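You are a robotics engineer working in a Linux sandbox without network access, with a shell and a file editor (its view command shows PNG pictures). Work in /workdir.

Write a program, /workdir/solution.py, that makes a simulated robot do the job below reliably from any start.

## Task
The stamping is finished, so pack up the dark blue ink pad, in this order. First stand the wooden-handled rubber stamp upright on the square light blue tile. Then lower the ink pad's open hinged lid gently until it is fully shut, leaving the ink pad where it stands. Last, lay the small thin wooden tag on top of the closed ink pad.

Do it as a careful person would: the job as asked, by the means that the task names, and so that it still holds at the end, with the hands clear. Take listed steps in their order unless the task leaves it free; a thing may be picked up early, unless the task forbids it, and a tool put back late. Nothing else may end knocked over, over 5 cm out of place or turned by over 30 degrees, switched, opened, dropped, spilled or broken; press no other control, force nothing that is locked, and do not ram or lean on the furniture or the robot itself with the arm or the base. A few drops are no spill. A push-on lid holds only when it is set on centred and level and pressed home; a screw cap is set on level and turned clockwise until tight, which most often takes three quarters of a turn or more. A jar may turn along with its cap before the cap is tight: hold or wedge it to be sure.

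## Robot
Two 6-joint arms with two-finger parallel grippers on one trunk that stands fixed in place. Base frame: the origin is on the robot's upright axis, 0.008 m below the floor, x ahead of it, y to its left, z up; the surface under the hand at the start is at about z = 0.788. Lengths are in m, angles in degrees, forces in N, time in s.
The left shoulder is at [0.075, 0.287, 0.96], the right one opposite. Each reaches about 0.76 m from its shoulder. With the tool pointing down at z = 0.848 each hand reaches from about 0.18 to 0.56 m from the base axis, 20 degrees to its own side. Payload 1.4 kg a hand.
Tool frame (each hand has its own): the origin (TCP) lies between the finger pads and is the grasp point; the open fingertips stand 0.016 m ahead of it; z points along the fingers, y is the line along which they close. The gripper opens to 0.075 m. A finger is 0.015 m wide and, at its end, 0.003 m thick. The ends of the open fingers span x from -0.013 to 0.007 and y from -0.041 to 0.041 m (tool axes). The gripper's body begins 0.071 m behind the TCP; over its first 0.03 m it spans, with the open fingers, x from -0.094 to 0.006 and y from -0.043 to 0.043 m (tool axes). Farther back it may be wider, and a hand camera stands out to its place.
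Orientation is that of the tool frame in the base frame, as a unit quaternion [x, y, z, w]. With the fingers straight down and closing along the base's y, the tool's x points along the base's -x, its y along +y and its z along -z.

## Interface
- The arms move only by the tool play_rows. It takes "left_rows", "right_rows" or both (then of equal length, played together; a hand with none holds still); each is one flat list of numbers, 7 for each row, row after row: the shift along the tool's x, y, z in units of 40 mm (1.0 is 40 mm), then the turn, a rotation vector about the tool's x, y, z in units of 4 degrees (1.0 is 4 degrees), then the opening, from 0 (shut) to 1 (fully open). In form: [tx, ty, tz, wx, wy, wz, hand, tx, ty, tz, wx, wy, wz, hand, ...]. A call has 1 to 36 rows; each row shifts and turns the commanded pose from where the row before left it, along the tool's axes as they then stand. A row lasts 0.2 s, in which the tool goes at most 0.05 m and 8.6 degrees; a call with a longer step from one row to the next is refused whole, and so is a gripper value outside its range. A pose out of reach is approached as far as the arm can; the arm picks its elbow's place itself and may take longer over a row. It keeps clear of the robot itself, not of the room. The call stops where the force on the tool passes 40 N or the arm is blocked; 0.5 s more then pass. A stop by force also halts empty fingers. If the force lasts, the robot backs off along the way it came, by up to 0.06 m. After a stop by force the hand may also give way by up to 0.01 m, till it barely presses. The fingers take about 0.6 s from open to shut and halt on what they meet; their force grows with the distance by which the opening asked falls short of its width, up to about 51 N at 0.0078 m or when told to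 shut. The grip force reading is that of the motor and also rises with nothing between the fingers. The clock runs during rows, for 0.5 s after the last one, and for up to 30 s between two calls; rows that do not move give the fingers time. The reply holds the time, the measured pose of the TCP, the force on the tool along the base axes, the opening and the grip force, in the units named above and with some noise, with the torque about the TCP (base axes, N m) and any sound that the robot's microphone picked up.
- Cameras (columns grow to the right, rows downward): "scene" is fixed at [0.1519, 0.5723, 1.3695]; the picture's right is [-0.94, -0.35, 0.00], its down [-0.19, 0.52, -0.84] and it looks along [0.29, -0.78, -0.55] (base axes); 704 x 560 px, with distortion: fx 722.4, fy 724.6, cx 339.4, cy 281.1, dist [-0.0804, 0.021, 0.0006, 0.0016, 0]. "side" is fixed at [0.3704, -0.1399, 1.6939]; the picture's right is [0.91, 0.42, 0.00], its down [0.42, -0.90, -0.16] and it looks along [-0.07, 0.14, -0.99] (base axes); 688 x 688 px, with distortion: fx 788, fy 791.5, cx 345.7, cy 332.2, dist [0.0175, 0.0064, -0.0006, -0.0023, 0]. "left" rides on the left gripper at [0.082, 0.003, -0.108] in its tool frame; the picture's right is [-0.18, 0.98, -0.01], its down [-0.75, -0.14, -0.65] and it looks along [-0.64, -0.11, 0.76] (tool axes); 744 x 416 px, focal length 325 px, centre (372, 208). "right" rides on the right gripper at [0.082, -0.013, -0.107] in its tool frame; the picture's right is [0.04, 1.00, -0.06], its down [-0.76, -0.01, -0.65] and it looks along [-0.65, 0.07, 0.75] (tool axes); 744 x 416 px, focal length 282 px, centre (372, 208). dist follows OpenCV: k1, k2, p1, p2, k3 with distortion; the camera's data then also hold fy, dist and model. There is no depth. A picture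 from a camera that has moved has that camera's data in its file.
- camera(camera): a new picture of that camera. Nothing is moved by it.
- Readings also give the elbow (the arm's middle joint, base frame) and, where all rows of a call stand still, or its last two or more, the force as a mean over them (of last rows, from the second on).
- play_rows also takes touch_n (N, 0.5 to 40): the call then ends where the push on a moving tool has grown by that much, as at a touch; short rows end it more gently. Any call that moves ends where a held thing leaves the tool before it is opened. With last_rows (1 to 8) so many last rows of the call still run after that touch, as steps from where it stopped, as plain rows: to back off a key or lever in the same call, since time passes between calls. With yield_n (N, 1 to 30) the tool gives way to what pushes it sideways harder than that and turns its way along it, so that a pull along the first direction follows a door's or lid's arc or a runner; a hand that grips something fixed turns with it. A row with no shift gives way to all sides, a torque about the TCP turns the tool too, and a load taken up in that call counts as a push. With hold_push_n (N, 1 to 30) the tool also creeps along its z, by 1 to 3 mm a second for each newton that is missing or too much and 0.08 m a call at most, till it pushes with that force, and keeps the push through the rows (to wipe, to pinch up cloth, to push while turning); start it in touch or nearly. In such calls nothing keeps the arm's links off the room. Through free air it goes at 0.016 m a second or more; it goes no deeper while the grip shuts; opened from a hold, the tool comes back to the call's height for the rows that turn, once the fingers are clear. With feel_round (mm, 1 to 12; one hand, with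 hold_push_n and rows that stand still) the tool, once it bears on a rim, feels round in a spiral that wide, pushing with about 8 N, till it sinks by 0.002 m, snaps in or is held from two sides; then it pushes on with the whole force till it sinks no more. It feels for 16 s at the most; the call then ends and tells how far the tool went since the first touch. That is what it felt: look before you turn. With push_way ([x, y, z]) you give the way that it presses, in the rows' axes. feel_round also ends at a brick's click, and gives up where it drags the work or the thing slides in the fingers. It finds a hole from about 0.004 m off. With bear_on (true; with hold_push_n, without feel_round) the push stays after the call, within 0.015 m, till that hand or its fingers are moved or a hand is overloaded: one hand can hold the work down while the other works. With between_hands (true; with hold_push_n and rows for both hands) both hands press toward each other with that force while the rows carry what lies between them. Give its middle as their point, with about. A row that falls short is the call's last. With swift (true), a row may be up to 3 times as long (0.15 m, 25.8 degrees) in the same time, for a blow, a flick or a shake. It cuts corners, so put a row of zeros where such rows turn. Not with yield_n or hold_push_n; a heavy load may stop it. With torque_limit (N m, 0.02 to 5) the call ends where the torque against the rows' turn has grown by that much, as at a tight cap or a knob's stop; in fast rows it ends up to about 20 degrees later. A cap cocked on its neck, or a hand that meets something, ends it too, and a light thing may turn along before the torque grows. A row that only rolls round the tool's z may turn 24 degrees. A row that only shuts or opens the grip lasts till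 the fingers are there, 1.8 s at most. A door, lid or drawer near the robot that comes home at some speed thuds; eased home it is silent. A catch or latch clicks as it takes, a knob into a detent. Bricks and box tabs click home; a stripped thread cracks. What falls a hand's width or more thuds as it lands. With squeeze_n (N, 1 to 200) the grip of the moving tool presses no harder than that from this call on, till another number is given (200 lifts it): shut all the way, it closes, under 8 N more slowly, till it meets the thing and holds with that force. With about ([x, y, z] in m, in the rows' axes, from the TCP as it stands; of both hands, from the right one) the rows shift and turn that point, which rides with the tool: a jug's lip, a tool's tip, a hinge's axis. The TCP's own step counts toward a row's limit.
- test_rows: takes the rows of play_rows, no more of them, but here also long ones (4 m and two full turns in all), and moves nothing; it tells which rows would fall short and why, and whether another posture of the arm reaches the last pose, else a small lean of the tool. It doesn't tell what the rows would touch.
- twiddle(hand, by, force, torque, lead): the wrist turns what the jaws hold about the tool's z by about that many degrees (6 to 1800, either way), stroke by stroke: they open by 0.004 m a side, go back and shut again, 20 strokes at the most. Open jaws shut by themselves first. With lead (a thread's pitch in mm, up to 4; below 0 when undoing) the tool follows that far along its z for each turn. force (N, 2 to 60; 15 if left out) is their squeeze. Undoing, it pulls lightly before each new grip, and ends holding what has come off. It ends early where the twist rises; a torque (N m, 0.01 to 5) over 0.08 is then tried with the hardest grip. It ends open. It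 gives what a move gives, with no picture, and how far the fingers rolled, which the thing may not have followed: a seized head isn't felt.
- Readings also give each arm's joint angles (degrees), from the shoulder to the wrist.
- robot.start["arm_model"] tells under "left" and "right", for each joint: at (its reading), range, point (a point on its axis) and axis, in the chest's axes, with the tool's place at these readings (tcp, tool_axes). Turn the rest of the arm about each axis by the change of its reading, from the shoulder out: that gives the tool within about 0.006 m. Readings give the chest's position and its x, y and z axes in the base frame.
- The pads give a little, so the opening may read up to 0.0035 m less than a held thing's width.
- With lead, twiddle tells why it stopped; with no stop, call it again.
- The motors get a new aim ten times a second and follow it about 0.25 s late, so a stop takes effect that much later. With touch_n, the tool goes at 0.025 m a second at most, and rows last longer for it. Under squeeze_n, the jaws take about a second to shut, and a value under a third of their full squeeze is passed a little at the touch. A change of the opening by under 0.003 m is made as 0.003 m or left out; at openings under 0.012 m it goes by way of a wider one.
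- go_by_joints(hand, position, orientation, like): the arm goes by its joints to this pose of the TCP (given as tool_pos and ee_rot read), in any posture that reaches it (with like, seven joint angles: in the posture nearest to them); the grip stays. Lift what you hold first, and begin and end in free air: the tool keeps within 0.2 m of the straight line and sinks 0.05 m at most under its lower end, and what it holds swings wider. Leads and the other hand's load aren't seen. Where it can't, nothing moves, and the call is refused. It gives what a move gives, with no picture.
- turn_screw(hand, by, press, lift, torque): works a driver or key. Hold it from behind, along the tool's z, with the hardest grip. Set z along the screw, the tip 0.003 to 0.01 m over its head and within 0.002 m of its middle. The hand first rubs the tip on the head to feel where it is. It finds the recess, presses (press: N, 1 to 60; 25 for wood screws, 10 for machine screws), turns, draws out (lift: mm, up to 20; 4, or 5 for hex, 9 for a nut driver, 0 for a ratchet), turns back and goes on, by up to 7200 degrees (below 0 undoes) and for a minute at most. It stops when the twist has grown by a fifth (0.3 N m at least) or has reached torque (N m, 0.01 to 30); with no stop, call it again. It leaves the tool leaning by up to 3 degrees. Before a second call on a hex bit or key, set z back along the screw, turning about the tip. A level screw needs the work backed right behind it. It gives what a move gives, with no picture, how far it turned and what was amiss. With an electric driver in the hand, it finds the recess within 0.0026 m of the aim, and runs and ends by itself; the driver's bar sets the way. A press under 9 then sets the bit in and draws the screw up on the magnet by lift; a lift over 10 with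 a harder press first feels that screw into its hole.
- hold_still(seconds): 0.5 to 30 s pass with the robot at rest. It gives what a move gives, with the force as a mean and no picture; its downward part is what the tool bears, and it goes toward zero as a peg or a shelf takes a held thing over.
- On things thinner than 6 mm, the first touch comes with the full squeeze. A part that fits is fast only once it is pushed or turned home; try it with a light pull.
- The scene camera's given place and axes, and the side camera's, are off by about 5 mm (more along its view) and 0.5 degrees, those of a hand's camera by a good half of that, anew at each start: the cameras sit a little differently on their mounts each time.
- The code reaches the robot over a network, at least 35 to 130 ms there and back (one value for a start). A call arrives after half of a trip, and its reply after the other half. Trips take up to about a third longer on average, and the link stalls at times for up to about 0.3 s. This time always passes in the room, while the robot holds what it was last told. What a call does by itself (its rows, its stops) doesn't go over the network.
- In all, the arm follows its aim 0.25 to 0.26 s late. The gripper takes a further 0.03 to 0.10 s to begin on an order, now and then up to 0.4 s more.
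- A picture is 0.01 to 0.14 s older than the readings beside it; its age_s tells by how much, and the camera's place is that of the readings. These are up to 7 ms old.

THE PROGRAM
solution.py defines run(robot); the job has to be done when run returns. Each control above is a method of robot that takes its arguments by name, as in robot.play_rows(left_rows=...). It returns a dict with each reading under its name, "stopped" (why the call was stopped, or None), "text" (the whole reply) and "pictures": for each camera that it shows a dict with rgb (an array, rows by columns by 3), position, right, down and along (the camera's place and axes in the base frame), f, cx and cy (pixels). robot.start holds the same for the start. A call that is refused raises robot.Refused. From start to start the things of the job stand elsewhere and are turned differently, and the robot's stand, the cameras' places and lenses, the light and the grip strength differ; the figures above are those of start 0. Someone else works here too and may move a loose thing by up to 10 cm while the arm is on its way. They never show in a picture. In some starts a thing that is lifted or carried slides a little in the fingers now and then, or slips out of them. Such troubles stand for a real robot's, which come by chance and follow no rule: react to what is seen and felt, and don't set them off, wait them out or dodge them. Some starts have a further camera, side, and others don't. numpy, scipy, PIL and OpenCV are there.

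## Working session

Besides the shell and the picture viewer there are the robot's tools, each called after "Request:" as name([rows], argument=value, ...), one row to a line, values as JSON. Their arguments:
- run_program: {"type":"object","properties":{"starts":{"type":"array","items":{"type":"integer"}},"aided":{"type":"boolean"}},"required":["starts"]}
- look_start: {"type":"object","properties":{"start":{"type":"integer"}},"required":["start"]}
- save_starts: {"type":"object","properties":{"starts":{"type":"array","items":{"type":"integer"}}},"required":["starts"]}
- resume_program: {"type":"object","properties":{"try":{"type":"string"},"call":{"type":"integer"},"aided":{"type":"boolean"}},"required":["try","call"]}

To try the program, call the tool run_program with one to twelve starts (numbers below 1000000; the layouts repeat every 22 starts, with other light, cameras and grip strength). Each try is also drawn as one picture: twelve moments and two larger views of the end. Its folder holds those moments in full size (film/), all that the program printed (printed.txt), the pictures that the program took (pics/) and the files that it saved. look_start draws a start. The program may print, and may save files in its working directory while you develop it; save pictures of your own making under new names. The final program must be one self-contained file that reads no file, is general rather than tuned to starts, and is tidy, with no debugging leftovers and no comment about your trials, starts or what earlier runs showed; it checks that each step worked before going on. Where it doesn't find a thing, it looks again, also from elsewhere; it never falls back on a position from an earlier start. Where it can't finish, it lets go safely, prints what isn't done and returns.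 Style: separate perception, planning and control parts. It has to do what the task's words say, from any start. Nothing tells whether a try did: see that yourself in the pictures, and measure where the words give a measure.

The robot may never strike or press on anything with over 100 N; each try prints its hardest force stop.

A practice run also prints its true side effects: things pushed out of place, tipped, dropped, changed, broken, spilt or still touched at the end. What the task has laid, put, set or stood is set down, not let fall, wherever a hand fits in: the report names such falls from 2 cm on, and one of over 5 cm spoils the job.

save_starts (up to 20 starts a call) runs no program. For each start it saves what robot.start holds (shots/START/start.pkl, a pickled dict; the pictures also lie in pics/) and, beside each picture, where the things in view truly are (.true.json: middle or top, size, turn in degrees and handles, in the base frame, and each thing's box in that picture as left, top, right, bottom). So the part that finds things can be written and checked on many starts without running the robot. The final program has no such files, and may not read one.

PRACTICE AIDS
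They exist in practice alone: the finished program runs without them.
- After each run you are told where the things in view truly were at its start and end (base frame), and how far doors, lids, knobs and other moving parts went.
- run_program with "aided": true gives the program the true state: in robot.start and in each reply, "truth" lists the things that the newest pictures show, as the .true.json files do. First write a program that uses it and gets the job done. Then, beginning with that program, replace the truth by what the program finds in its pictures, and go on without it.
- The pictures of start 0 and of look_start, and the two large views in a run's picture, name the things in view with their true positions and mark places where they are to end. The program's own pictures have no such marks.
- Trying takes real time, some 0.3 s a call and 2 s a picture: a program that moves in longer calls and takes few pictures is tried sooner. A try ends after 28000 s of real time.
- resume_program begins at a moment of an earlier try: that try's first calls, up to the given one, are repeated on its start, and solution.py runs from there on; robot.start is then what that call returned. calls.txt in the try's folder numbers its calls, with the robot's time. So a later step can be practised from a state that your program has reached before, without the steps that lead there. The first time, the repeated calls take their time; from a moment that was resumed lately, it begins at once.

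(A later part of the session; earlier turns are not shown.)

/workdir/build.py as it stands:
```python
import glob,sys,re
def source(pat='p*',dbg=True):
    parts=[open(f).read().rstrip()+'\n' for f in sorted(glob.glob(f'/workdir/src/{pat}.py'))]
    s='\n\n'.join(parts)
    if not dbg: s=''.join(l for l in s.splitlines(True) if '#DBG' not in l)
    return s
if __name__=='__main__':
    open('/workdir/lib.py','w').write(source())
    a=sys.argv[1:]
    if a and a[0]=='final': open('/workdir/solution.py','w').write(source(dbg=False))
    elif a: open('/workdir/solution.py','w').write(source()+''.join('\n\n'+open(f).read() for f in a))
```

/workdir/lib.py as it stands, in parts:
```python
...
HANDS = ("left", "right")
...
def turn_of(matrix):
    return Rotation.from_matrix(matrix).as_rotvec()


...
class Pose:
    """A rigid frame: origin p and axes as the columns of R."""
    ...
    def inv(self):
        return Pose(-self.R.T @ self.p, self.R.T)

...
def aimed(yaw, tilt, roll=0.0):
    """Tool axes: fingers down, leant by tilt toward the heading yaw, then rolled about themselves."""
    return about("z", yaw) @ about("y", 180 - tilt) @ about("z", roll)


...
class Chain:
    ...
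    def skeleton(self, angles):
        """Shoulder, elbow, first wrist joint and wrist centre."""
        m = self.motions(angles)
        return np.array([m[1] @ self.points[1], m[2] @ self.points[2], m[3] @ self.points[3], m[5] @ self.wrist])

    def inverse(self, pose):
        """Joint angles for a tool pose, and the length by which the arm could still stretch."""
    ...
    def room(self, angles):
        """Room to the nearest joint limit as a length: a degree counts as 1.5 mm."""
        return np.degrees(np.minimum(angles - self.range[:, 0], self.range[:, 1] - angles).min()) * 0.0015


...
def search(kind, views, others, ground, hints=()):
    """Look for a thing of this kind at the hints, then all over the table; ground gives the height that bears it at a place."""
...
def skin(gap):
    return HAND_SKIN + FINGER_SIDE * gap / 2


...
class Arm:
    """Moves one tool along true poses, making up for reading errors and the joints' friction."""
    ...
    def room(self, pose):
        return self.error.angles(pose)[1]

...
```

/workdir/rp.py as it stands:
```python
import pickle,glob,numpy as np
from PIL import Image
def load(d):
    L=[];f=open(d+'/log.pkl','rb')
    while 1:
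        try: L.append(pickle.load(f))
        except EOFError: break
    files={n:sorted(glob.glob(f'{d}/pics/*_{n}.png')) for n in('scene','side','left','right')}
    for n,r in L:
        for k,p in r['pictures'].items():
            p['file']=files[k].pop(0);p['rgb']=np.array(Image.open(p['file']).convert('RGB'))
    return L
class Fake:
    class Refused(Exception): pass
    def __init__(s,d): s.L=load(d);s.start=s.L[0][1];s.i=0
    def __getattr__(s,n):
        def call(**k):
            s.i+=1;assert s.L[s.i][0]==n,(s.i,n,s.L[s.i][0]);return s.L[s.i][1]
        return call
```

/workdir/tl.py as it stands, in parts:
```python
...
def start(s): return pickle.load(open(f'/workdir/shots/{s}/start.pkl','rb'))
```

```bash
cd /workdir && python3 s2.py 030_start0 1 lay_tag | cut -c1-1500; python3 s2.py 030_start2 1 lay_tag | cut -c1-1200; python3 s2.py 030_start3 0 | cut -c1-900; python3 s2.py 030_start8 0 | cut -c1-400 | grep -v '^==== survey *$'
```

```text
030_start0 
==== lay_tag transfer tag 0.24 (left [1.1 0.  17.4] tilt 20 hd -5->-83 [463.3 4.1 802.6] 0 room 88 49) refit tag None SETBACK the tag is no longer where it was 
==== lay_tag transfer tag 0.24 (left [1.1 0.  17.4] tilt 20 hd -3->-83 [463.6 4.1 802.6] 0 room 93 48) refit tag ([0.1 0.3 0.  0.  0.  -0.1] s0.99 c0.87 lid 0.0) refit tag ([-0.9 0.1 0.  0.  0.  -0.1] s1.00 c0.83 lid 0.0) {stamp [.335 -0.087 .829] (-81.0 0) tile [.337 -0.086 .791] (54.0 0) lid .0 tag [.389 .12 .79] (177.0 0) pad [.469 .004 .795] (-83.0 0)} {tag [.389 .119 .79] (177.0 0)} {tag [.46 .001 .815] (97.0 1)} look[-2.9 -1.8 -1.6] refit tag ([-0.1 0.2 -1.5 0.3 -0.  0.3] s0.99 c0.80 lid 0.0) variants [2:1.00+0.83 2:0.99+0.84 None None] refit ink pad ([0.3 0.3 0.  0.  0.  0. ] s1.00 c0.83 lid 1.6) {tag [.464 .002 .806] (97.0 0)} {lid -0.0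 tag [.467 .002 .806] (97.0 0)}
030_start2 
==== lay_tag transfer tag 0.35 (right [1.1 0.  17.4] tilt 20 hd 49->48 [520.9 -58.5 793.9] 0 room 62 37) refit tag None SETBACK the tag is no longer where it was 
==== lay_tag transfer tag 0.35 (right [1.1 0.  17.4] tilt 20 hd 46->48 [521.1 -58.5 793.9] 0 room 105 36) refit tag ([-0.2 -0.2 0.  0.  0.  -0. ] s0.96 c0.79 lid 0.0) refit tag ([-0.1 -0.  0.  0.  0.  0. ] s0.99 c0.74 lid 0.0) {stamp [.362 -0.11 .817] (-88.0 0) tile [.363 -0.11 .779] (78.0 0) lid -0.0 tag [.364 -0.004 .778] (45.0 0) pad [.529 -0.061 .783] (-87.0 0)} {tag [.365 -0.003 .778] (45.0 0)} {tag [.523 -0.06 .807] (48.0 0)} refit tag ([-0.3 -0.8 -1.2 0.4 0.4 -0.3] s0.97 c0.68 lid 0.0) variants [1:0.87+0.66 None None None] refit ink pad ([0.3 -0.1 0.  0.  0.  -0. ] s0.87 c0.66 lid 0.8) {tag [.523 -0.061 .794] (48.0 1)} {lid -0.0 tag [.521 -0.059 .793] (47.0 0) pad [.525 -0.057 .783] (-88.0 0)}
030_start3 
==== survey 
==== stand_stamp transfer stamp 0.01 (left [3.  0.  55.7] tilt 54 hd 6->11 [321.5 40.4 780.5] 0 room 76 59) <#34  25.4 left hand out of reach approached as far as the arm can: row 14 (row 14: the arm would meet the robots body; short by 0.012 m and 0.0 degrees)> <#35  25.4 left hand out of reach approached as far as the arm can: row 1 (row 1: the arm would meet the robots body; short by 0.005 m and 1.0 degrees)> SETBACK a move was cut short: out of reach <#36  25.0 left hand out of reach approached as far as the arm can: row 1 (row 1: the arm would meet the robots body; short by 0.011 m and 1.0 degrees)> SETBACK a move was cut short: out of reach 
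==== survey refit stamp None 
==== shut_lid fork 1.18 (right 20 62 -90 30 -0.028) 
==== survey 
==== shut_lid press 0.26 (right [19.1 11.8 -97.4] [-52.6 85.  0. ] (-0.021 0 (0.02036186714494695))) <#82  0.0 heard: click> 
==== survey 
==== lay_tag transfer tag 0.29 (left [1.9 -0.  17.4] tilt 30 hd -37->-83 [476.8 -39.3 790.8] 0 room 110 50) 
==== survey
030_start8 
==== stand_stamp transfer stamp 0.25 (left [-3.  -0.  55.5] tilt 66 hd 7->10 [545.5 -33.4 784.6] 0 room 25 60) 
==== shut_lid fork 1.81 (left 60 62 90 -10 0.028) 
==== shut_lid press 2.89 (right [48.7 72.7 -48.5] [-77.8 10.8 -61.8] (-0.015 -0.025 0.0137)) clasps [[13.1 7.4 5.8 5.6] [inf inf inf inf]] [inf inf inf inf 10.5] [(left 0.022 0.07 [81.6 -33.7 -46.9] [-38.2 -92.4 -0. ] 18)] SETBACK a hand did not get to its place 
==== shut_lid press 2.83 (right [68.3 41.4 -60.2] [46.8 38.5 79.6] (-0.015 -0.025 0.0137)) clasps [[12.8 7.3 5.8 5.6] [inf inf inf inf]] [inf inf inf inf 10.5] [(left 0.022 0.07 [81.6 -33.8 -46.9] [-38.2 -92.4 -0. ] 17)] SETBACK a hand did not get to its place 
==== shut_lid press 2.99 (right [68.3 41.4 -60.2] [46.8 38.5 79.6] (-0.015 -0.025 0.0137)) clasps [[12.6 7.1 5.7 5.5] [inf inf inf inf]] [inf inf inf inf 10.5] [(left 0.022 0.07 [81.6 -33.8 -46.9] [-38.2 -92.4 -0. ] 18)] SETBACK a hand did not get to its place 
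==== shut_lid press 2.96 (right [68.3 41.4 -60.2] [46.8 38.5 79.6] (-0.015 -0.025 0.0137)) clasps [[11.8 7.2 5.8 5.6] [inf inf inf inf]] [inf inf inf inf 10.5] [(left 0.022 0.07 [81.6 -33.7 -46.9] [-38.2 -92.4 -0. ] 18)] SETBACK a hand did not get to its place 
==== shut_lid press 3.03 (right [68.3 41.4 -60.2] [46.8 38.5 79.6] (-0.015 -0.025 0.0137)) clasps [[11.8 7.2 5.8 5.6] [inf inf inf inf]] [inf inf inf inf 10.6] [(left 0.022 0.07 [81.6 -33.7 -46.9] [-38.2 -92.4 -0. ] 18)] SETBACK a hand did not get to its place 
==== shut_lid press 3.07 (right [44.4 66.4 -60.2] [-40.6 -45.  -79.6] (-0.015 -0.025 0.0137)) clasps [[11.9 7.3 5.8 5.6] [inf inf inf inf]] [inf inf inf inf 10.7] [(left 0.022 0.07 [81.6 -33.7 -46.9] [-38.2 -92.4 -0. ] 18)] SETBACK a hand did not get to its place 
==== shut_lid press 2.93 (right [68.3 41.4 -60.2] [46.8 38.5 79.6] (-0.015 -0.025 0.0137)) clasps [[11.9 7.2 5.8 5.6] [inf inf inf inf]] [inf inf inf inf 10.5] [(left 0.022 0.07 [81.6 -33.7 -46.9] [-38.2 -92.4 -0. ] 18)] SETBACK a hand did not get to its place 
==== shut_lid press 2.98 (right [68.3 41.4 -60.2] [46.8 38.5 79.6] (-0.015 -0.025 0.0137)) clasps [[11.6 7.0 5.7 5.5] [inf inf inf inf]] [inf inf inf inf 10.5] [(left 0.022 0.07 [81.6 -33.8 -46.9] [-38.2 -92.4 -0. ] 19)] 
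==== shut_lid fork 1.67 (left 60 62 90 -10 0.028) 
==== shut_lid press 0.93 (left [67.1 -22.4 -70.7] [31.7 94.8 0. ] (-0.021 0 (0.020673065604085855))) <#321  0.0 heard: click> 
==== lay_tag transfer tag 0.82 (left [8.  -0.  15.5] tilt 51 hd -67->-39 [693.2 85.7 794.7] 0 room 72 21) <#353  31.9 stopped in row 5 (left hand): the held thing left the tool; the commanded pose is now the measured one> SETBACK a move was cut short: stopped in row 5 (left hand): the held thing left the tool; the commanded pose is now the measured one 
==== lay_tag transfer tag 0.85 (left [8.  -0.  15.5] tilt 51 hd -62->-24 [693.9 85.8 794.8] 0 room 76 30) 
```

```bash
cd /workdir && python3 s2.py 030_start8 2 > /tmp/o.txt; grep -n '====' /tmp/o.txt | head -8 | cut -c1-50; awk '/==== shut_lid fork/{c++} c==1' /tmp/o.txt | head -42 | cut -c1-420
```

```text
2:==== survey 
11:==== stand_stamp transfer stamp 0.25 (left [-3.
30:==== survey 
33:==== shut_lid fork 1.81 (left 60 62 90 -10 0.02
49:==== survey 
52:==== shut_lid press 2.89 (right [48.7 72.7 -48.
66:==== survey 
69:==== shut_lid press 2.83 (right [68.3 41.4 -60.
==== shut_lid fork 1.81 (left 60 62 90 -10 0.028) 
t 77.1 #50 r 11 [307.9 -329.9 999.9] F [-4. 0.8 -1.9] gap 75.1 miss [-2.1 0.1 1. -0.2 -0.1 -0. ] 
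t 82.8 #51 l 25 [695.1 118. 922.8] F [-4.4 2.4 -0.9] gap 66.1 miss [-1.6 -0.4 1.5 -0.1 0.1 0.1] look left (298 282 0.08) True [-1.1 -0.6 -1.2 0.1 0.5 0.2] 
t 85.4 #53 l 4 [695.4 118.3 886.1] F [1.5 -0.1 -0.4] gap 66.1 miss [-1.3 -0.2 0.2 0.1 0.1 -0.2] look left (318 303 0.1) True [-0. -1.6 0.2 0. 0.1 -0.1] 
t 88.5 #55 l 7 [695.9 119.3 853.7] F [4.9 -1.6 -0.7] gap 66.1 miss [-0.8 0.8 -2.2 0.2 0.1 -0. ] look left (308 289 0.13) True [0.4 1.5 -0.6 -0. 0.1 0.1] refit ink pad ([-0.4 0.  0.  0.  0.  0. ] s0.99 c0.70 lid 92.4) 
t 92.0 #59 l 9 [735.9 115.4 832.4] F [10.1 -5.6 -2.6] gap 66.1 miss [-0.1 0.2 0.2 0.1 0. -0.1] {lid 180.0 pad [.696 .088 .789] (-84.0 0)} look left (273 258 0.07) True [0.2 0.5 -1. -0. 0.1 0.1] 
t 95.0 #61 l 8 [708.2 112.4 849.4] F [11.9 -4. -4.3] gap 24.4 miss [0.2 0.5 0.2 0. 0. -0.2] 70 
t 97.2 #62 l 8 [693.7 110.5 849.1] F [5.7 -1.9 -2.3] gap 18.3 miss [-0.8 0. 0.1 0.2 -0.1 -0.1] 58 look left (276 268 0.1) True [0.6 1.4 1.2 -0. -0.1 0. ] 
t 100.1 #64 l 8 [673.5 109.1 839.4] F [9.1 -3.9 -3.6] gap 18.3 miss [-0.3 1.1 1.2 0.1 -0.1 0.1] 35 
t 102.3 #65 l 8 [662.9 108.3 822.5] F [1.4 0.3 2.2] gap 21.2 miss [-0.8 1.5 -1.6 0.2 0.1 -0.1] 20 look left (272 245 0.18) True [0.3 -0.4 0.5 -0. -0.1 -0. ] 
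t 105.1 #67 l 8 [658.1 106.4 813.2] F [-0.1 0.7 2.2] gap 21.2 miss [0.9 0.3 -0.9 0.1 -0.3 0.2] 10 
t 107.3 #68 l 8 [653.8 104.6 810.6] F [1.2 0.1 0.1] gap 21.2 miss [1.8 -0.9 3.5 -0.3 -1.3 0.2] 3.0 
t 110.0 #69 l 10 [646.2 107.9 806.3] F [5.7 -2.4 -3.4] gap 21.2 miss [0.2 3. -0.8 0. -0.1 0.1] 
t 112.2 #70 l 8 [632.7 103.8 815. ] F [-1.2 -0.2 1.6] gap 21.2 miss [0.7 0.6 -0.1 0.1 -0.2 0.2] 
t 113.8 #71 l 5 [611. 105.8 852. ] F [-0.9 0.4 1.4] gap 21.2 miss [0.4 0.3 0.5 -0.1 -0.2 -0.2] 
t 115.4 #72 l 5 [611. 106.7 920.5] F [-0.8 0.4 0.2] gap 21.2 miss [-0. 0.9 -0.4 0. 0.1 0. ] 
==== survey 
t 121.3 #73 l 26 [258.7 102.4 1021.8] F [1.4 -0.5 1.8] gap 75.1 
t 121.3 #73 r 26 [260.7 -99.4 1018.5] F [0.4 1.2 -1. ] gap 75.1 miss [-1.3 2.4 2.8 -0.2 -0.3 -0.2] miss [0.7 0.6 -0.4 -0.3 0.3 -0.2] look left (79 75 0.12) True [-0.6 -0.7 0.5 -0.1 -0.4 -0.1] look right (86 78 0.14) True [-0.6 0.8 0.1 -0.1 -0. 0. ] variants [-11:0.77+0.46 -5:0.86+0.48 None 178:0.95+0.65] refit ink pad ([0.3 -0.3 0.  0.  0.  -0.6] s0.95 c0.65 lid 177.9) refit tile ([-0.  0.1 0.  0.  0.  0.1] s0.79 c0.
==== shut_lid press 2.89 (right [48.7 72.7 -48.5] [-77.8 10.8 -61.8] (-0.015 -0.025 0.0137)) clasps [[13.1 7.4 5.8 5.6] [inf inf inf inf]] [inf inf inf inf 10.5] [(left 0.022 0.07 [81.6 -33.7 -46.9] [-38.2 -92.4 -0. ] 18)] 
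t 132.0 #78 l 27 [754.7 167. 920.2] F [7.6 -0.3 -1.2] gap 69.9 
t 132.0 #78 r 27 [667.8 37.4 926.8] F [0.3 -0.3 0.7] gap 0.0 miss [0.1 2.4 -0.3 -0.1 -0.1 0. ] miss [-0.1 -0.8 1.5 -0. -0.1 -0. ] look left (268 258 0.08) True [-0.2 0.7 -1.5 -0.1 0.1 0. ] look right (259 236 0.12) True [-2.1 -2.4 1.4 -0.3 0.6 0.4] 
t 135.9 #81 l 5 [752.6 164.9 867. ] F [5. 0.7 0.4] gap 69.9 
t 135.9 #81 r 5 [669.2 36.6 867.9] F [-3.1 -0.7 0.4] gap 0.0 miss [-2. 0.3 -4.3 0. 0.5 0. ] miss [1.3 -1.6 1.5 0. -0. -0.2] look left (247 242 0.08) True [0.3 0.6 -0.7 0.1 0.1 0.1] look right (278 252 0.15) True [0.3 -0.4 -0.5 -0.1 0.2 0. ] 
t 139.6 #84 l 7 [754.9 165.3 839.9] F [-0.3 -0.3 -0.9] gap 69.9 
t 139.6 #84 r 7 [666.7 36.2 836.2] F [-11.2 -5. 0.7] gap 0.0 miss [0.3 0.7 -1.4 0.1 0.2 0.1] miss [-1.1 -1.9 -0.2 -0.1 0.2 -0. ] look left (231 219 0.09) True [0.2 -0. -0.5 0. 0. 0. ] look right (294 267 0.15) True [0.3 0. 0.1 -0. -0. -0. ] refit ink pad ([0.5 0.6 0.  0.  0.  0.2] s0.88 c0.82 lid 180.1) 
t 143.8 #89 l 8 [758.9 159.1 834.4] F [5.9 -0.6 -0.5] gap 70.2 miss [3.6 -0.3 10. -0.1 -1.2 0.3] 
t 145.6 #90 l 6 [758.4 159.4 833.2] F [8.1 -0.6 -0.6] gap 70.2 miss [3.1 0. 8.8 -0. -1.8 -0.2] 
t 147.4 #91 l 6 [758.4 158.7 832.7] F [-5.7 1.2 1.8] gap 70.2 miss [3.1 -0.7 8.4 0.2 -1.6 -0.2] SETBACK a hand did not get to its place 
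t 149.0 #92 l 5 [737. 165.7 864.8] F [-0.7 0.3 0.7] gap 69.9 miss [-0.6 -1.4 -4.1 0.2 0.3 0.1] 
t 150.6 #93 l 5 [736.9 167.9 921.9] F [2.3 -0.3 -1.1] gap 69.9 miss [-0.1 2.1 1.5 0. -0.1 0.1] 
t 152.2 #94 r 5 [655. 14.8 871.3] F [-8.4 -4.1 -0.4] gap 0.0 miss [0.2 -3.3 -2.2 -0.2 -0. -0.1] 
t 153.8 #95 r 5 [655.5 16.3 922.8] F [8.7 4.2 -1. ] gap 0.0 miss [0.4 1.5 -1.6 0.2 -0.4 0.1] 
==== survey 
t 160.1 #96 l 28 [259.5 101. 1020.6] F [-1.4 1.2 -1.1] gap 75.1 
t 160.1 #96 r 28 [260.2 -100.5 1020.1] F [0.6 0.2 0.2] gap 74.8 miss [-0.5 1. 1.6 0.1 -0.5 -0.1] miss [0.2 -0.5 1.1 0.3 -0.2 0.1] look left (89 85 0.12) True [-1.6 -1.3 1.6 -0. -0.3 -0. ] look right (74 64 0.14) True [0.8 2.4 -1. 0.4 -0.3 -0.2] variants [177:0.95+0.67 -11:0.79+0.43 -6:0.87+0.55 None] refit ink pad ([-0.5 -0.6 0.  0.  0.  -0.3] s0.95 c0.67 lid 177.5) refit tile ([-0.1 -0.  0.  0.  0.  0.1] s0.81 c0.53
==== shut_lid press 2.83 (right [68.3 41.4 -60.2] [46.8 38.5 79.6] (-0.015 -0.025 0.0137)) clasps [[12.8 7.3 5.8 5.6] [inf inf inf inf]] [inf inf inf inf 10.5] [(left 0.022 0.07 [81.6 -33.8 -46.9] [-38.2 -92.4 -0. ] 17)] 
t 170.0 #101 l 21 [755.1 163.3 921.5] F [5.2 0.2 -0.2] gap 69.9 
t 170.0 #101 r 21 [665.3 40.4 924.2] F [4.1 2.3 1.6] gap 0.0 miss [0.4 -1.2 1. -0. 0.1 -0.2] miss [-1.2 -0.1 1.5 -0. 0. 0.1] look left (266 258 0.08) True [0.7 0.8 -1.3 0. 0.2 -0. ] look right (309 307 0.1) True [-0.5 -1.9 -0.5 -0.4 -0. 0. ] 
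t 174.2 #104 l 5 [755.6 165.9 875.4] F [3.8 -0.3 0.6] gap 69.9 
t 174.2 #104 r 5 [666.4 40.3 870.5] F [-0.8 0.4 -0.3] gap 0.0 miss [0.9 1.4 4. 0.1 -0.3 0. ] miss [-0. -0.1 3.2 0.3 -0.3 -0.3] look left (256 248 0.07) True [0.1 -1.3 0.1 0. -0. -0.1] look right (321 319 0.1) True [0.9 -0.6 -0.4 -0.1 0.1 0. ] 
t 178.2 #107 l 7 [754.5 164.6 839.3] F [5.9 -0.5 -1.1] gap 69.9 
```

```bash
cd /workdir && python3 s2.py 030_start3 2 stand_stamp | tail -8 | cut -c1-420; grep -n "robot's body" runs/030_start3/dbg.txt | head -1 | cut -c1-200;  python3 - <<'EOF'
import sys; sys.path.insert(0,'/workdir')
import rp
L=rp.load('/workdir/runs/030_start3')
for i in (33,34,35,36):
    n,r=L[i]; print(n, r.get('left_joint angles'), r.get('left_elbow'), r.get('left_tool_pos'))
print(L[34][1]['text'][-600:])
EOF
```

```text
t 36.6 #25 l 4 [494.2 -36.6 852.1] F [0.4 -1.7 -0.4] gap 49.9 miss [-1.3 0.6 -1. 0.2 0.2 -0.2] 
t 37.9 #26 l 4 [494.7 -37.3 853.1] F [-1.5 0.5 -1.8] gap 49.9 miss [-0.7 -0.1 0. 0. 0.1 -0. ] look left (259 245 0.08) True [0.5 0.2 0.1 0. 0. 0. ] refit stamp ([0.4 0.1 0.  0.  0.  0.1] s0.78 c0.59 lid 0.0) 
t 41.3 #30 l 9 [506.5 -36.8 845.2] F [0.3 -1.1 0. ] gap 49.9 miss [0.6 -0.8 0.7 -0.2 -0.1 -0. ] {stamp [.507 -0.034 .826] (-84.0 0) tile [.321 .043 .781] (146.0 0) lid 91.4 tag [.524 .135 .779] (-38.0 0) pad [.481 -0.036 .784] (-84.0 0)} 
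t 42.6 #31 l 3 [505.9 -37.6 845.2] F [0.2 -0.2 -0.2] gap 30.8 
t 44.0 #32 l 2 [505.9 -37.6 845.2] F [0.2 -0.8 0.4] gap 25.4 {stamp [.507 -0.035 .827] (-84.0 2) pad [.481 -0.037 .784] (-84.0 0)} 
t 47.8 #33 l 16 [460.6 -41.6 854.4] F [-0.2 0.6 0.4] gap 25.4 miss [-0.5 1. -1.8 0.2 0.1 0.1] 
t 51.2 #34 l 15 [327.7 32.3 845. ] F [2.5 -3.5 -1.3] gap 25.4 left hand out of reach approached as far as the arm can: row 14 (row 14: the arm would meet the robots body; short by 0.012 m and 0.0 degrees) 
t 52.0 #35 l 6 [327.6 32.5 844.8] F [2.9 -2.6 -0.8] gap 25.4 left hand out of reach approached as far as the arm can: row 1 (row 1: the arm would meet the robots body; short by 0.005 m and 1.0 degrees) SETBACK a move was cut short: out of reach
57: t 51.2 #34 l 15 [327.7  32.3 845. ] lag [ 1.  -1.1  1.6  1.   0.8  2.3] F [ 2.5 -3.5 -1.3] gap 25.4  left hand out of reach, approached as far as the arm can: row 14 (row 14: the arm would meet th
play_rows [50.1, 38.2, 0.0, 93.2, 9.9, 130.3, 41.6] [0.1781, 0.1589, 1.1669] [0.4579, -0.0431, 0.8583]
play_rows [60.5, 17.1, 0.0, 127.0, 9.9, 137.5, 59.5] [0.108, 0.215, 1.212] [0.3236, 0.0311, 0.8467]
play_rows [60.5, 17.1, 0.0, 127.0, 10.0, 137.5, 59.6] [0.108, 0.215, 1.212] [0.3233, 0.0307, 0.8466]
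play_rows [60.5, 16.8, 0.0, 127.0, 10.3, 137.5, 59.8] [0.1069, 0.216, 1.213] [0.3228, 0.0318, 0.8477]
out of reach, approached as far as the arm can: row 14 (row 14: the arm would meet the robot's body; short by 0.012 m and 0.0 degrees)
right_tool_pos: [0.3062, -0.326, 0.9943]
right_ee_rot: [-0.228, 0.973, -0.008, -0.032]
right_force: [1.1, 0.4, -0.4]
right_ft_torque: [0.0, -0.05, -0.01]
right_finger_gap: 0.0749
right_finger_force: 0.0
right_joint angles: [-0.3, 6.0, 0.0, 95.8, 81.6, 91.7, -26.6]
right_elbow: [0.108, -0.3, 1.2229]
left joints allow a turn about the tool's z of: [190.0, -50.0]
chest position: [0.0, -0.0001, 0.9599]
chest axes: [[1.0, 0.0, 0.0], [0.0, 1.0, 0.0], [0.0, 0.0, 1.0]]
```

```bash
cd /workdir && python3 - <<'EOF'
import sys; sys.path.insert(0,'/workdir')
import rp
from PIL import Image
L=rp.load('/workdir/runs/030_start8')
fs=[]
for i in range(54,62):
    n,r=L[i]
    for k,p in r['pictures'].items(): print(i,n,k,p['file'], [(t['name'],t.get('now')) for t in r.get('truth',[]) if 'lid' in t['name']])
for i in (55,59): print([(t['name'],t.get('now')) for t in L[i][1].get('truth',[]) if 'lid' in t['name']], L[i][1]['text'][-400:] if i==59 else '')
EOF
```

```text
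54 camera left /workdir/runs/030_start8/pics/064_left.png [('ink pad lid', 92.1)]
56 camera scene /workdir/runs/030_start8/pics/067_scene.png [('ink pad lid', 92.1)]
57 camera side /workdir/runs/030_start8/pics/068_side.png [('ink pad lid', 92.1)]
58 camera left /workdir/runs/030_start8/pics/069_left.png [('ink pad lid', 92.1)]
60 camera left /workdir/runs/030_start8/pics/071_left.png [('ink pad lid', 180.0)]
[('ink pad lid', 92.1)] 
[('ink pad lid', 180.0)] .978, -0.003, -0.016]
right_force: [-3.0, 0.5, -1.7]
right_ft_torque: [-0.08, -0.04, -0.02]
right_finger_gap: 0.0751
right_finger_force: 0.1
right_joint angles: [-1.5, 4.8, 0.0, 95.3, 81.5, 90.8, -25.7]
right_elbow: [0.1019, -0.301, 1.2229]
left joints allow a turn about the tool's z of: [40.0, -190.0]
chest position: [0.0, 0.0, 0.96]
chest axes: [[1.0, 0.0, 0.0], [0.0, 1.0, 0.0], [0.0, 0.0, 1.0]]
```

```bash
cd /workdir && ls runs/030_start8/pics | sed -n '60,85p' | tr '\n' ' '; python3 - <<'EOF'
from PIL import Image
d='/workdir/runs/030_start8/pics/'
a=Image.open(d+'069_left.png');b=Image.open(d+'071_left.png')
o=Image.new('RGB',(744,832));o.paste(a,(0,0));o.paste(b,(0,416));o.save('/workdir/v/a.png')
EOF
```

```text
057_right.png 062_left.json 062_left.png 064_left.json 064_left.png 067_scene.json 067_scene.png 068_side.json 068_side.png 069_left.json 069_left.png 071_left.json 071_left.png 075_left.json 075_left.png 079_left.json 079_left.png 090_scene.json 090_scene.png 091_side.json 091_side.png 092_left.json 092_left.png 093_right.json 093_right.png 096_left.json 
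```

View /workdir/v/a.png

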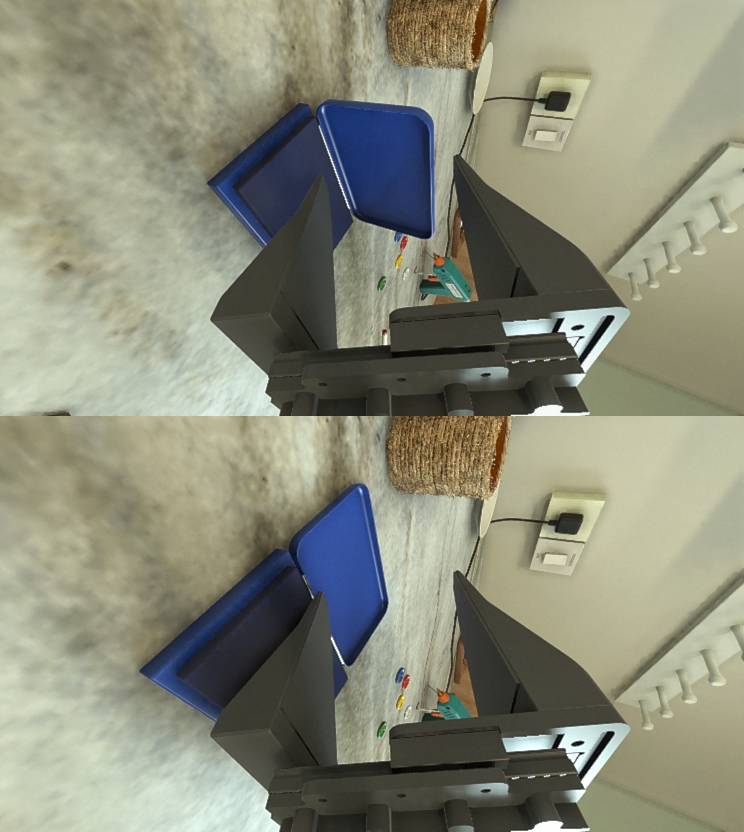

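```bash
cd /workdir && python3 - <<'EOF'
import sys; sys.path.insert(0,'/workdir')
import rp
from PIL import Image
L=rp.load('/workdir/runs/030_start8')
fs={}
for i in range(85,89):
    n,r=L[i]
    for k,p in r['pictures'].items(): fs[k]=p['file']
print(fs)
print([(t['name'],t['centre'],t.get('size')) for t in L[88][1]['truth'] if 'can' in t['name'] or 'brush' in t['name']])
a=Image.open(fs['left']);b=Image.open(fs['scene']).crop((0,50,400,380)).resize((504,416))
o=Image.new('RGB',(1248,416));o.paste(a,(0,0));o.paste(b,(744,0));o.save('/workdir/v/a.png')
EOF
```

```text
{'scene': '/workdir/runs/030_start8/pics/103_scene.png', 'side': '/workdir/runs/030_start8/pics/104_side.png', 'left': '/workdir/runs/030_start8/pics/105_left.png', 'right': '/workdir/runs/030_start8/pics/106_right.png'}
[('tall jute-wrapped can', [0.781, 0.27, 0.839], [0.054, 0.054, 0.114]), ('short jute-wrapped can', [0.863, 0.152, 0.816], [0.055, 0.055, 0.068]), ('glue brush', [1.054, 0.308, 0.786], [0.19, 0.012, 0.008]), ('thin red brush', [0.731, 0.528, 0.785], [0.19, 0.006, 0.006])]
```

View /workdir/v/a.png

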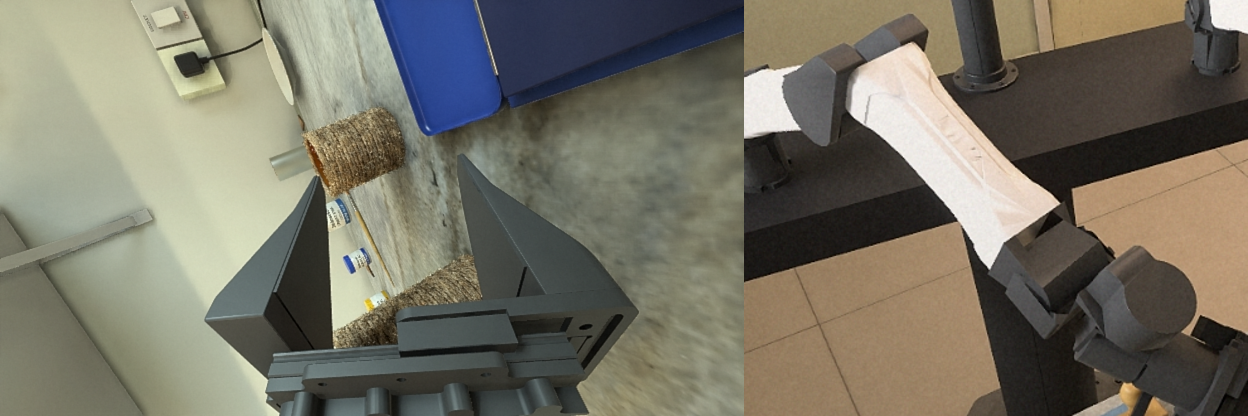

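```bash
cd /workdir && grep -A1 -E '#(84|89|90|91) l' runs/030_start8/dbg.txt | cut -c1-200; grep -n 'clasps' runs/029_start7/dbg.txt | cut -c1-400; awk '/clasps/{c++} c==1' runs/029_start7/dbg.txt | grep -A1 -E ' #[0-9]+ l' | sed -n '10,22p' | cut -c1-200; awk '/clasps/{c++} c==8' runs/030_start8/dbg.txt | grep -A1 -E ' #[0-9]+ l' | sed -n '10,26p' | cut -c1-200; grep calibrated runs/030_start8/dbg.txt
```

```text
 t 139.6 #84 l 7 [754.9 165.3 839.9] lag [ 0.1 -0.2  0.1 -0.2  0.   0. ] F [-0.3 -0.3 -0.9] gap 69.9 
 t 139.6 #84 r 7 [666.7  36.2 836.2] lag [ 0.   0.5 -1.  -0.   0.  -0. ] F [-11.2  -5.    0.7] gap 0.0 
--
 t 143.8 #89 l 8 [758.9 159.1 834.4] lag [-0.   0.5  0.1  0.5 -0.2 -0.2] F [ 5.9 -0.6 -0.5] gap 70.2 
   miss [ 3.6 -0.3 10.  -0.1 -1.2  0.3] [ 0.  -0.4 -0.5 -0.4  0.2  0.2] [ 1.  1. -1. -1.  1.  1.]
 t 145.6 #90 l 6 [758.4 159.4 833.2] lag [ 0.1  0.5 -0.5  1.8  0.2  0.2] F [ 8.1 -0.6 -0.6] gap 70.2 
   miss [ 3.1  0.   8.8 -0.  -1.8 -0.2] [-0.1 -0.4  0.2 -1.6 -0.2 -0.2] [-1.  1.  1.  1. -1. -1.]
 t 147.4 #91 l 6 [758.4 158.7 832.7] lag [-0.   0.4 -0.1  1.2  0.   0.3] F [-5.7  1.2  1.8] gap 70.2 
   miss [ 3.1 -0.7  8.4  0.2 -1.6 -0.2] [ 0.  -0.3 -0.2 -1.   0.  -0.3] [ 1.  1. -1.  1.  1.  1.]
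95:clasps [['inf', '15.2', '9.2', '7.5'], ['inf', 'inf', 'inf', '14.1']] ['inf', 'inf', 'inf', '21.6', '13.2', '17.5'] [('left', 0.022, 0.07, array([ 83.1, -41.1, -37.5]), array([-44.3, -89.6,  -0. ]), 20)]
 t 81.5 #56 l 8 [748.6 111.9 835.8] lag [-0.   0.  -0.3  0.1 -0.2 -0.2] F [-0.1  0.8  0.2] gap 70.1 
   miss [ 0.1  0.6 -1.2 -0.1  0.2  0.3] [-0.   0.   0.1 -0.1  0.2  0.2] [ 1.  1. -1. -1.  1.  1.]
--
 t 89.4 #59 l 7 [749.5 104.6 830.5] lag [ 0.2  1.  -0.4  0.4  0.2  0.2] F [-3.4  1.4  2.2] gap 69.8 
   miss [ 0.9 -0.6  0.5 -0.2 -0.   0.2] [ 0.1  0.1 -0.3  0.   0.2  0.3] [ 1.  1. -1.  1.  1.  1.]
 t 90.8 #60 l 4 [748.8 101.4 831.8] lag [ 2.   0.9 -0.4  0.2 -2.8  0.4] F [1.8 2.3 0.8] gap 70.1 
  TRUE stamp [0.591, -0.046, 0.828] (-84.0, 0)| tile [0.594, -0.044, 0.79] (172.0, 0)| lid [0.766, 0.042, 0.79] 180.0| tag [0.522, 0.252, 0.789] (-17.0, 0)| pad [0.693, 0.041, 0.794] (-90.0, 0)|
 t 92.2 #62 l 4 [747.8 101.1 834.6] lag [ 1.7 -1.4 -0.1 -0.2 -3.2  0.3] F [ 7.4  1.8 -2.6] gap 70.1 
   miss [-1.4 -4.1 -2.1  0.   0.2 -0.6] [ 0.3  0.3 -0.4  0.3 -0.3 -0.1] [-1. -1. -1.  1. -1. -1.]
--
 t 93.6 #64 l 4 [747.  101.3 837.1] lag [ 1.7 -1.3  0.2 -0.5 -3.1  0.4] F [ 7.8  1.4 -3.2] gap 70.1 
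   miss [-2.9 -4.  -4.7  0.2  0.8 -0.6] [ 0.3  0.2 -0.1  0.7 -0.2 -0.2] [ 1. -1.  1.  1.  1.  1.]
--
 t 403.7 #250 l 7 [755.1 159.4 821.5] lag [ 0.1 -0.1 -0.2  0.6  0.3  0.3] F [ 7.2 -0.2 -2.3] gap 69.9 
   miss [-0.1 -0.  -2.8 -0.   0.1 -0.3] [-0.1  0.5 -0.5  0.1 -0.3 -0.2] [ 1.  1. -1. -1.  1.  1.]
 t 405.1 #251 l 4 [753.4 161.2 821.2] lag [ 0.2  0.6 -1.7  1.2  0.1  0. ] F [ 1.3  0.4 -0.9] gap 69.9 
   miss [-1.8  1.8 -3.2 -0.1  0.4  0.1] [-0.2 -0.3  1.1 -0.5 -0.1  0.1] [ 1. -1.  1. -1.  1.  1.]
 t 406.7 #252 l 5 [753.9 157.8 821.9] lag [-0.1  0.2 -0.2 -0.3 -0.   0.4] F [ 5.7 -0.3 -1.4] gap 69.9 
   miss [-1.3 -1.6 -2.5  0.3  0.6 -0.3] [ 0.1  0.2 -0.5  1.   0.  -0.3] [ 1.  1. -1.  1.  1. -1.]
--
 t 414.1 #255 l 6 [756.3 156.3 820. ] lag [ 0.7  2.  -1.4  1.3  0.3  0.1] F [-8.6  1.2  3.7] gap 69.9 
   miss [ 0.4  2.8  2.6 -0.4  0.2  0.5] [-0.2 -0.5  0.4  0.1  0.   0.4] [ 1.  1. -1.  1.  1.  1.]
 t 415.6 #256 l 4 [755.5 148.4 820.1] lag [ 2.1  1.5 -0.9  0.6 -2.8  0.6] F [-8.4  3.9  3.1] gap 69.9 
  TRUE stamp [0.545, -0.032, 0.822] (-80.0, 0)| tile [0.545, -0.032, 0.785] (-170.0, 0)| lid [0.769, 0.095, 0.785] 180.0| tag [0.527, 0.12, 0.784] (113.0, 0)| pad [0.697, 0.088, 0.789] (-84.0, 0)|
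 t 417.0 #257 l 4 [755.2 149.2 824.3] lag [ 1.7 -0.9 -0.7  0.3 -3.   0.5] F [ 7.3  3.2 -2.3] gap 70.2 
   miss [-1.3 -4.3  0.2 -0.   0.2 -0.7] [ 0.3  0.1 -0.4  0.5 -0.4 -0.1] [-1. -1. -1.  1. -1. -1.]
--
 t 418.4 #258 l 4 [752.9 147.9 822.3] lag [ 1.7 -0.7 -1.4  1.  -2.9  0.6] F [ 7.9  2.1 -2.9] gap 70.2 
   miss [-4.5 -5.7 -5.5  0.   0.6 -0.9] [ 0.4 -0.1  1.  -0.2 -0.5 -0.2] [ 1. -1.  1.  1.  1.  1.]
--
calibrated 0.7789807864344213 ['side', 'left', 'right', 'left', 'right', 'left', 'right', 'left', 'right']
```

```bash
cd /workdir && cat > e8.py <<'EOF'
def run(robot):
    import re, pickle
    out=[]
    for side in HANDS:
        arm=Arm(robot,side)
        for tilt,yaw,roll,y,z in product((25,54,66),(-30,0,20),(0,90),(-0.05,0.03,0.12,0.2),(0.82,0.92)):
            if side=='right' and (z>0.9 or tilt<50): continue
            R=aimed(arm.sign*yaw,tilt,arm.sign*roll)
            way=[arm.read]+[Pose((x,arm.sign*y,z),R) for x in np.arange(0.48,0.15,-0.01)]
            rows=[]
            for a,b in zip(way,way[1:]):
                s=a.inv()@b; rows+=[*s.p/0.04,*np.degrees(turn_of(s.R))/4,1.0]
            try: t=robot.test_rows(**{side+'_rows':[float(v) for v in rows]})['text']
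            except robot.Refused as e: t='REF '+str(e)
            out.append((side,tilt,yaw,roll,y,z,t))
    pickle.dump((out,{k:v for k,v in robot.start.items() if k!='pictures'}),open('body.pkl','wb'))
EOF
python3 build.py e8.py
```

```text
(no output)
```

Request:
resume_program(try="030_start3", call=12)

```text
start 3: the program ran to its end; ended at 22 s after 192 calls; force stops 0; side effects: none; picture: runs/031_start3/film.png
truly, at the start (base frame, m): rubber stamp middle [0.507, -0.034, 0.826], turned -84.0 degrees; drip tile middle [0.321, 0.043, 0.781], turned 146.0 degrees; ink pad lid middle [0.523, -0.032, 0.822], turned to 90.7 degrees (shut 0.0, open 180.0); wooden tag middle [0.524, 0.135, 0.779], turned -38.0 degrees; ink pad middle [0.481, -0.036, 0.784], turned -84.0 degrees; button middle [0.521, -0.284, 0.779], turned -82.0 degrees; button middle [0.556, -0.273, 0.779], turned -2.0 degrees; wide blue brush middle [0.474, 0.355, 0.784], turned -80.0 degrees; crayon middle [0.538, -0.369, 0.782], turned -139.0 degrees; button middle [0.628, -0.22, 0.779], turned -35.0 degrees; button middle [0.635, -0.244, 0.779], turned 95.0 degrees; button middle [0.609, -0.33, 0.779], turned 117.0 degrees
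truly, at the end (base frame, m): rubber stamp middle [0.507, -0.034, 0.826], turned -84.0 degrees; drip tile middle [0.321, 0.043, 0.781], turned 146.0 degrees; ink pad lid middle [0.523, -0.032, 0.822], turned to 90.7 degrees (shut 0.0, open 180.0); wooden tag middle [0.524, 0.135, 0.779], turned -38.0 degrees; ink pad middle [0.481, -0.036, 0.784], turned -84.0 degrees; wide blue brush middle [0.474, 0.355, 0.784], turned -80.0 degrees; button middle [0.521, -0.284, 0.779], turned -82.0 degrees; crayon middle [0.538, -0.369, 0.782], turned -139.0 degrees; thin red brush middle [0.537, 0.404, 0.781], turned -80.0 degrees; button middle [0.556, -0.273, 0.779], turned -2.0 degrees; red paint pot middle [0.611, 0.284, 0.8], turned -71.0 degrees; button middle [0.609, -0.33, 0.779], turned 117.0 degrees; hot glue gun middle [0.648, -0.448, 0.83], turned 135.0 degrees; glue gun trigger middle [0.644, -0.444, 0.813], turned to -0.0 degrees (shut 0.0, open 24.0); button middle [0.635, -0.244, 0.779], turned 95.0 degrees; button middle [0.628, -0.22, 0.779], turned -35.0 degrees
truly, parts that move: ink pad lid turns from 0 (shut) to 180 (open) degrees: 90.7 at the start, 90.7 to 90.7 on the way, 90.7 at the end; glue gun trigger turns from 0 (shut) to 24 (open) degrees: -0 at the start, -0 to -0 on the way, -0 at the end
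```

```bash
cd /workdir && cat > t12.py <<'EOF'
import pickle,re,numpy as np,lib
from lib import *
out,st=pickle.load(open('runs/031_start3/body.pkl','rb'))
print(out[60][:6],out[60][6][:700])
class R: start=st
arms={s:Arm(R,s) for s in HANDS}
P=[]
for side,tilt,yaw,roll,y,z,t in out:
    m=re.search(r"rows? (\d+)[^;()]*?would meet the robot's body",t)
    if m:
        x=0.48-0.01*(int(m[1])-1); a=arms[side]
        q,_=a.chain.inverse(Pose((x,a.sign*y,z),aimed(a.sign*yaw,tilt,a.sign*roll)))
        s=a.chain.skeleton(q); P.append([a.sign,tilt,yaw,roll,x*1e3,y*1e3,*s[2]*1e3,*s[3]*1e3])
P=np.array(P);print(len(P));print(P[np.argsort(P[:,7]*P[:,0])][::3].round().astype(int))
EOF
python3 t12.py
```

```text
('left', 54, -30, 90, 0.12, 0.82) left hand would fall short: row 21, 22, 23, 24, 25, 26, 27, 28, 29, 30, 31, 32, 33 (row 21: the arm would meet the robot's body; short by 0.011 m and 0.0 degrees; no clear posture reaches the last pose from here)
129
[[   1   66   20   90  290  -50  167 -162  959  162 -143  888]
 [  -1   54   20   90  240  -50  132  156  989  129  137  918]
 [   1   54   20    0  310  -50  207  -86 1027  208  -87  953]
 [   1   54    0   90  250  -50  113  -80  990  115  -94  918]
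 [  -1   66   20   90  290   30  166   75  961  162   63  888]
 [   1   25   20    0  200  -50  172  -62 1063  171  -60  989]
 [   1   25    0    0  180  -50  147  -42 1063  150  -50  989]
 [   1   25  -30   90  280  -50  188  -29 1040  197  -53  971]
 [  -1   54    0    0  320  -50  197   18 1018  211   50  953]
 [  -1   66   20    0  320   30  191    8 1001  194   16  928]
 [   1   25    0   90  240   30  166   -3 1044  170  -14  971]
 [   1   54    0   90  260   30  121    6  989  125  -14  918]
 [   1   54  -30   90  160  -50   26   14 1083   21  -21 1018]
 [   1   54   20   90  240  120  131   23  991  129   33  918]
 [  -1   66    0   90  320   30  154  -27  947  168   14  888]
 [  -1   54  -30   90  290  -50  137  -29  970  152   21  918]
 [  -1   66  -30   90  320  -50  146  -48  925  166   12  888]
 [   1   25  -30   90  280   30  185   51 1040  197   27  971]
 [   1   25   20   90  240  120  187   59 1045  189   55  971]
 [   1   25  -30    0  200   30  163   69 1059  174   45  989]
 [   1   66  -30    0  300  -50  158   76  964  184   17  928]
 [   1   66   20   90  240  200  116   93 1060  112  107  988]
 [   1   54    0   90  260  120  118  101  987  125   76  918]
 [  -1   54   20    0  320  120  202 -104 1022  218  -83  953]
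 [  -1   54  -30   90  290   30  132 -110  968  152  -59  918]
 [  -1   54   20   90  240  200  129 -113  992  129 -113  918]
 [   1   66    0   90  310  120  138  121  943  158   76  888]
 [  -1   66  -30   90  320   30  139 -127  923  166  -68  888]
 [  -1   54  -30    0  300   30  174 -132 1000  206  -84  953]
 [   1   25  -30   90  280  120  180  140 1039  197  117  971]
 [  -1   66  -30    0  300   30  150 -153  961  184  -97  928]
 [   1   25  -30    0  200  120  157  159 1058  174  135  989]
 [   1   66    0    0  310  120  145  168  975  176  120  928]
 [   1   66    0   90  240  200   82  185 1056   88  156  988]
 [  -1   54    0   90  260  200  110 -189  982  125 -156  918]
 [  -1   54   20    0  320  200  187 -190 1015  218 -163  953]
 [   1   54  -30   90  280  120  115  199  966  141  149  918]
 [  -1   66    0   90  310  200  125 -204  934  158 -156  888]
 [   1   25    0    0  220  200  169  216 1059  190  200  989]
 [   1   54    0    0  320  200  165  231 1002  211  200  953]
 [   1   25  -30    0  220  200  167  232 1056  194  215  989]
 [   1   66  -30    0  210  120   76  247 1066   94  187 1028]
 [  -1   54  -30    0  300  200  149 -272  998  206 -254  953]]
```

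```bash
cd /workdir && cat > t12.py <<'EOF'
import pickle,re,numpy as np,lib
from lib import *
out,st=pickle.load(open('runs/031_start3/body.pkl','rb'))
class R: start=st
arms={s:Arm(R,s) for s in HANDS}
P=[]
S=np.vstack([skin(0.075),[(a,b,-0.21) for a in(-.03,.03) for b in (-.03,.03)]])
for side,tilt,yaw,roll,y,z,t in out:
    m=re.search(r"\(rows? (\d+)[^;()]*?would meet the robot's body",t)
    if m:
        x=0.48-0.01*(int(m[1])-1); a=arms[side];p=Pose((x,a.sign*y,z),aimed(a.sign*yaw,tilt,a.sign*roll))
        if a.room(p)<0: continue
        h=p@skin(0.075);h2=p@S
        P.append([a.sign,tilt,yaw,roll,x*1e3,y*1e3,z*1e3]+[1e3*np.maximum(h[:,0]-0.14,h[:,2]-Z).min() for Z in (0.89,0.91,0.93)])
P=np.array(P);print(len(P));
for k in sorted({tuple(r) for r in P[:,[1,2,3,6]]}): print(np.array(k,int),P[(P[:,[1,2,3,6]]==k).all(1)][:,7:].max(0).round(),P[(P[:,[1,2,3,6]]==k).all(1)][:,7:].min(0).round())
EOF
python3 t12.py
```

```text
126
[ 25 -30   0 820] [ -4. -24. -44.] [ -4. -24. -44.]
[ 25 -30   0 920] [55. 44. 36.] [55. 44. 36.]
[ 25 -30  90 820] [21. 21. 14.] [21. 21. 14.]
[ 25 -30  90 920] [ -2. -14. -24.] [ -2. -14. -24.]
[ 25   0   0 820] [ -4. -24. -44.] [ -4. -24. -44.]
[ 25   0  90 820] [17. 15. 12.] [17. 15. 12.]
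[ 25  20   0 820] [ -4. -24. -44.] [ -4. -24. -44.]
[ 25  20  90 820] [20.  8. -2.] [20.  8. -2.]
[ 25  20  90 920] [ -2.  -7. -16.] [ -2.  -7. -16.]
[ 54 -30   0 820] [-5. -5. -5.] [-5. -5. -5.]
[ 54 -30   0 920] [ 21.   1. -19.] [ 21.   1. -19.]
[ 54 -30  90 820] [ -9. -21. -30.] [-16. -27. -36.]
[ 54 -30  90 920] [ -2. -17. -35.] [ -7. -22. -37.]
[ 54   0   0 820] [2. 2. 2.] [2. 2. 2.]
[ 54   0   0 920] [ 21.   1. -19.] [ 21.   1. -19.]
[ 54   0  90 820] [-11. -21. -34.] [-16. -29. -41.]
[ 54   0  90 920] [  5. -10. -15.] [ -4. -20. -35.]
[ 54  20   0 820] [5. 5. 5.] [-5. -5. -5.]
[ 54  20  90 820] [-18. -35. -47.] [-18. -35. -48.]
[ 54  20  90 920] [11.  8.  3.] [11.  8.  3.]
[ 66 -30   0 820] [ -4.  -4. -11.] [ -4.  -4. -11.]
[ 66 -30   0 920] [-11. -31. -49.] [-11. -31. -51.]
[ 66 -30  90 820] [-20. -35. -35.] [-25. -39. -45.]
[ 66 -30  90 920] [ -9. -29. -49.] [ -9. -29. -49.]
[ 66   0   0 820] [4. 2. 2.] [-6. -6. -8.]
[ 66   0   0 920] [-11. -31. -47.] [-11. -31. -51.]
[ 66   0  90 820] [-16. -16. -16.] [-20. -26. -26.]
[ 66   0  90 920] [19.  6. -9.] [ -9. -29. -46.]
[ 66  20   0 820] [7. 2. 2.] [-3. -3. -8.]
[ 66  20  90 820] [-19. -20. -20.] [-29. -39. -40.]
[ 66  20  90 920] [19.  9. -5.] [19.  9. -5.]
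```

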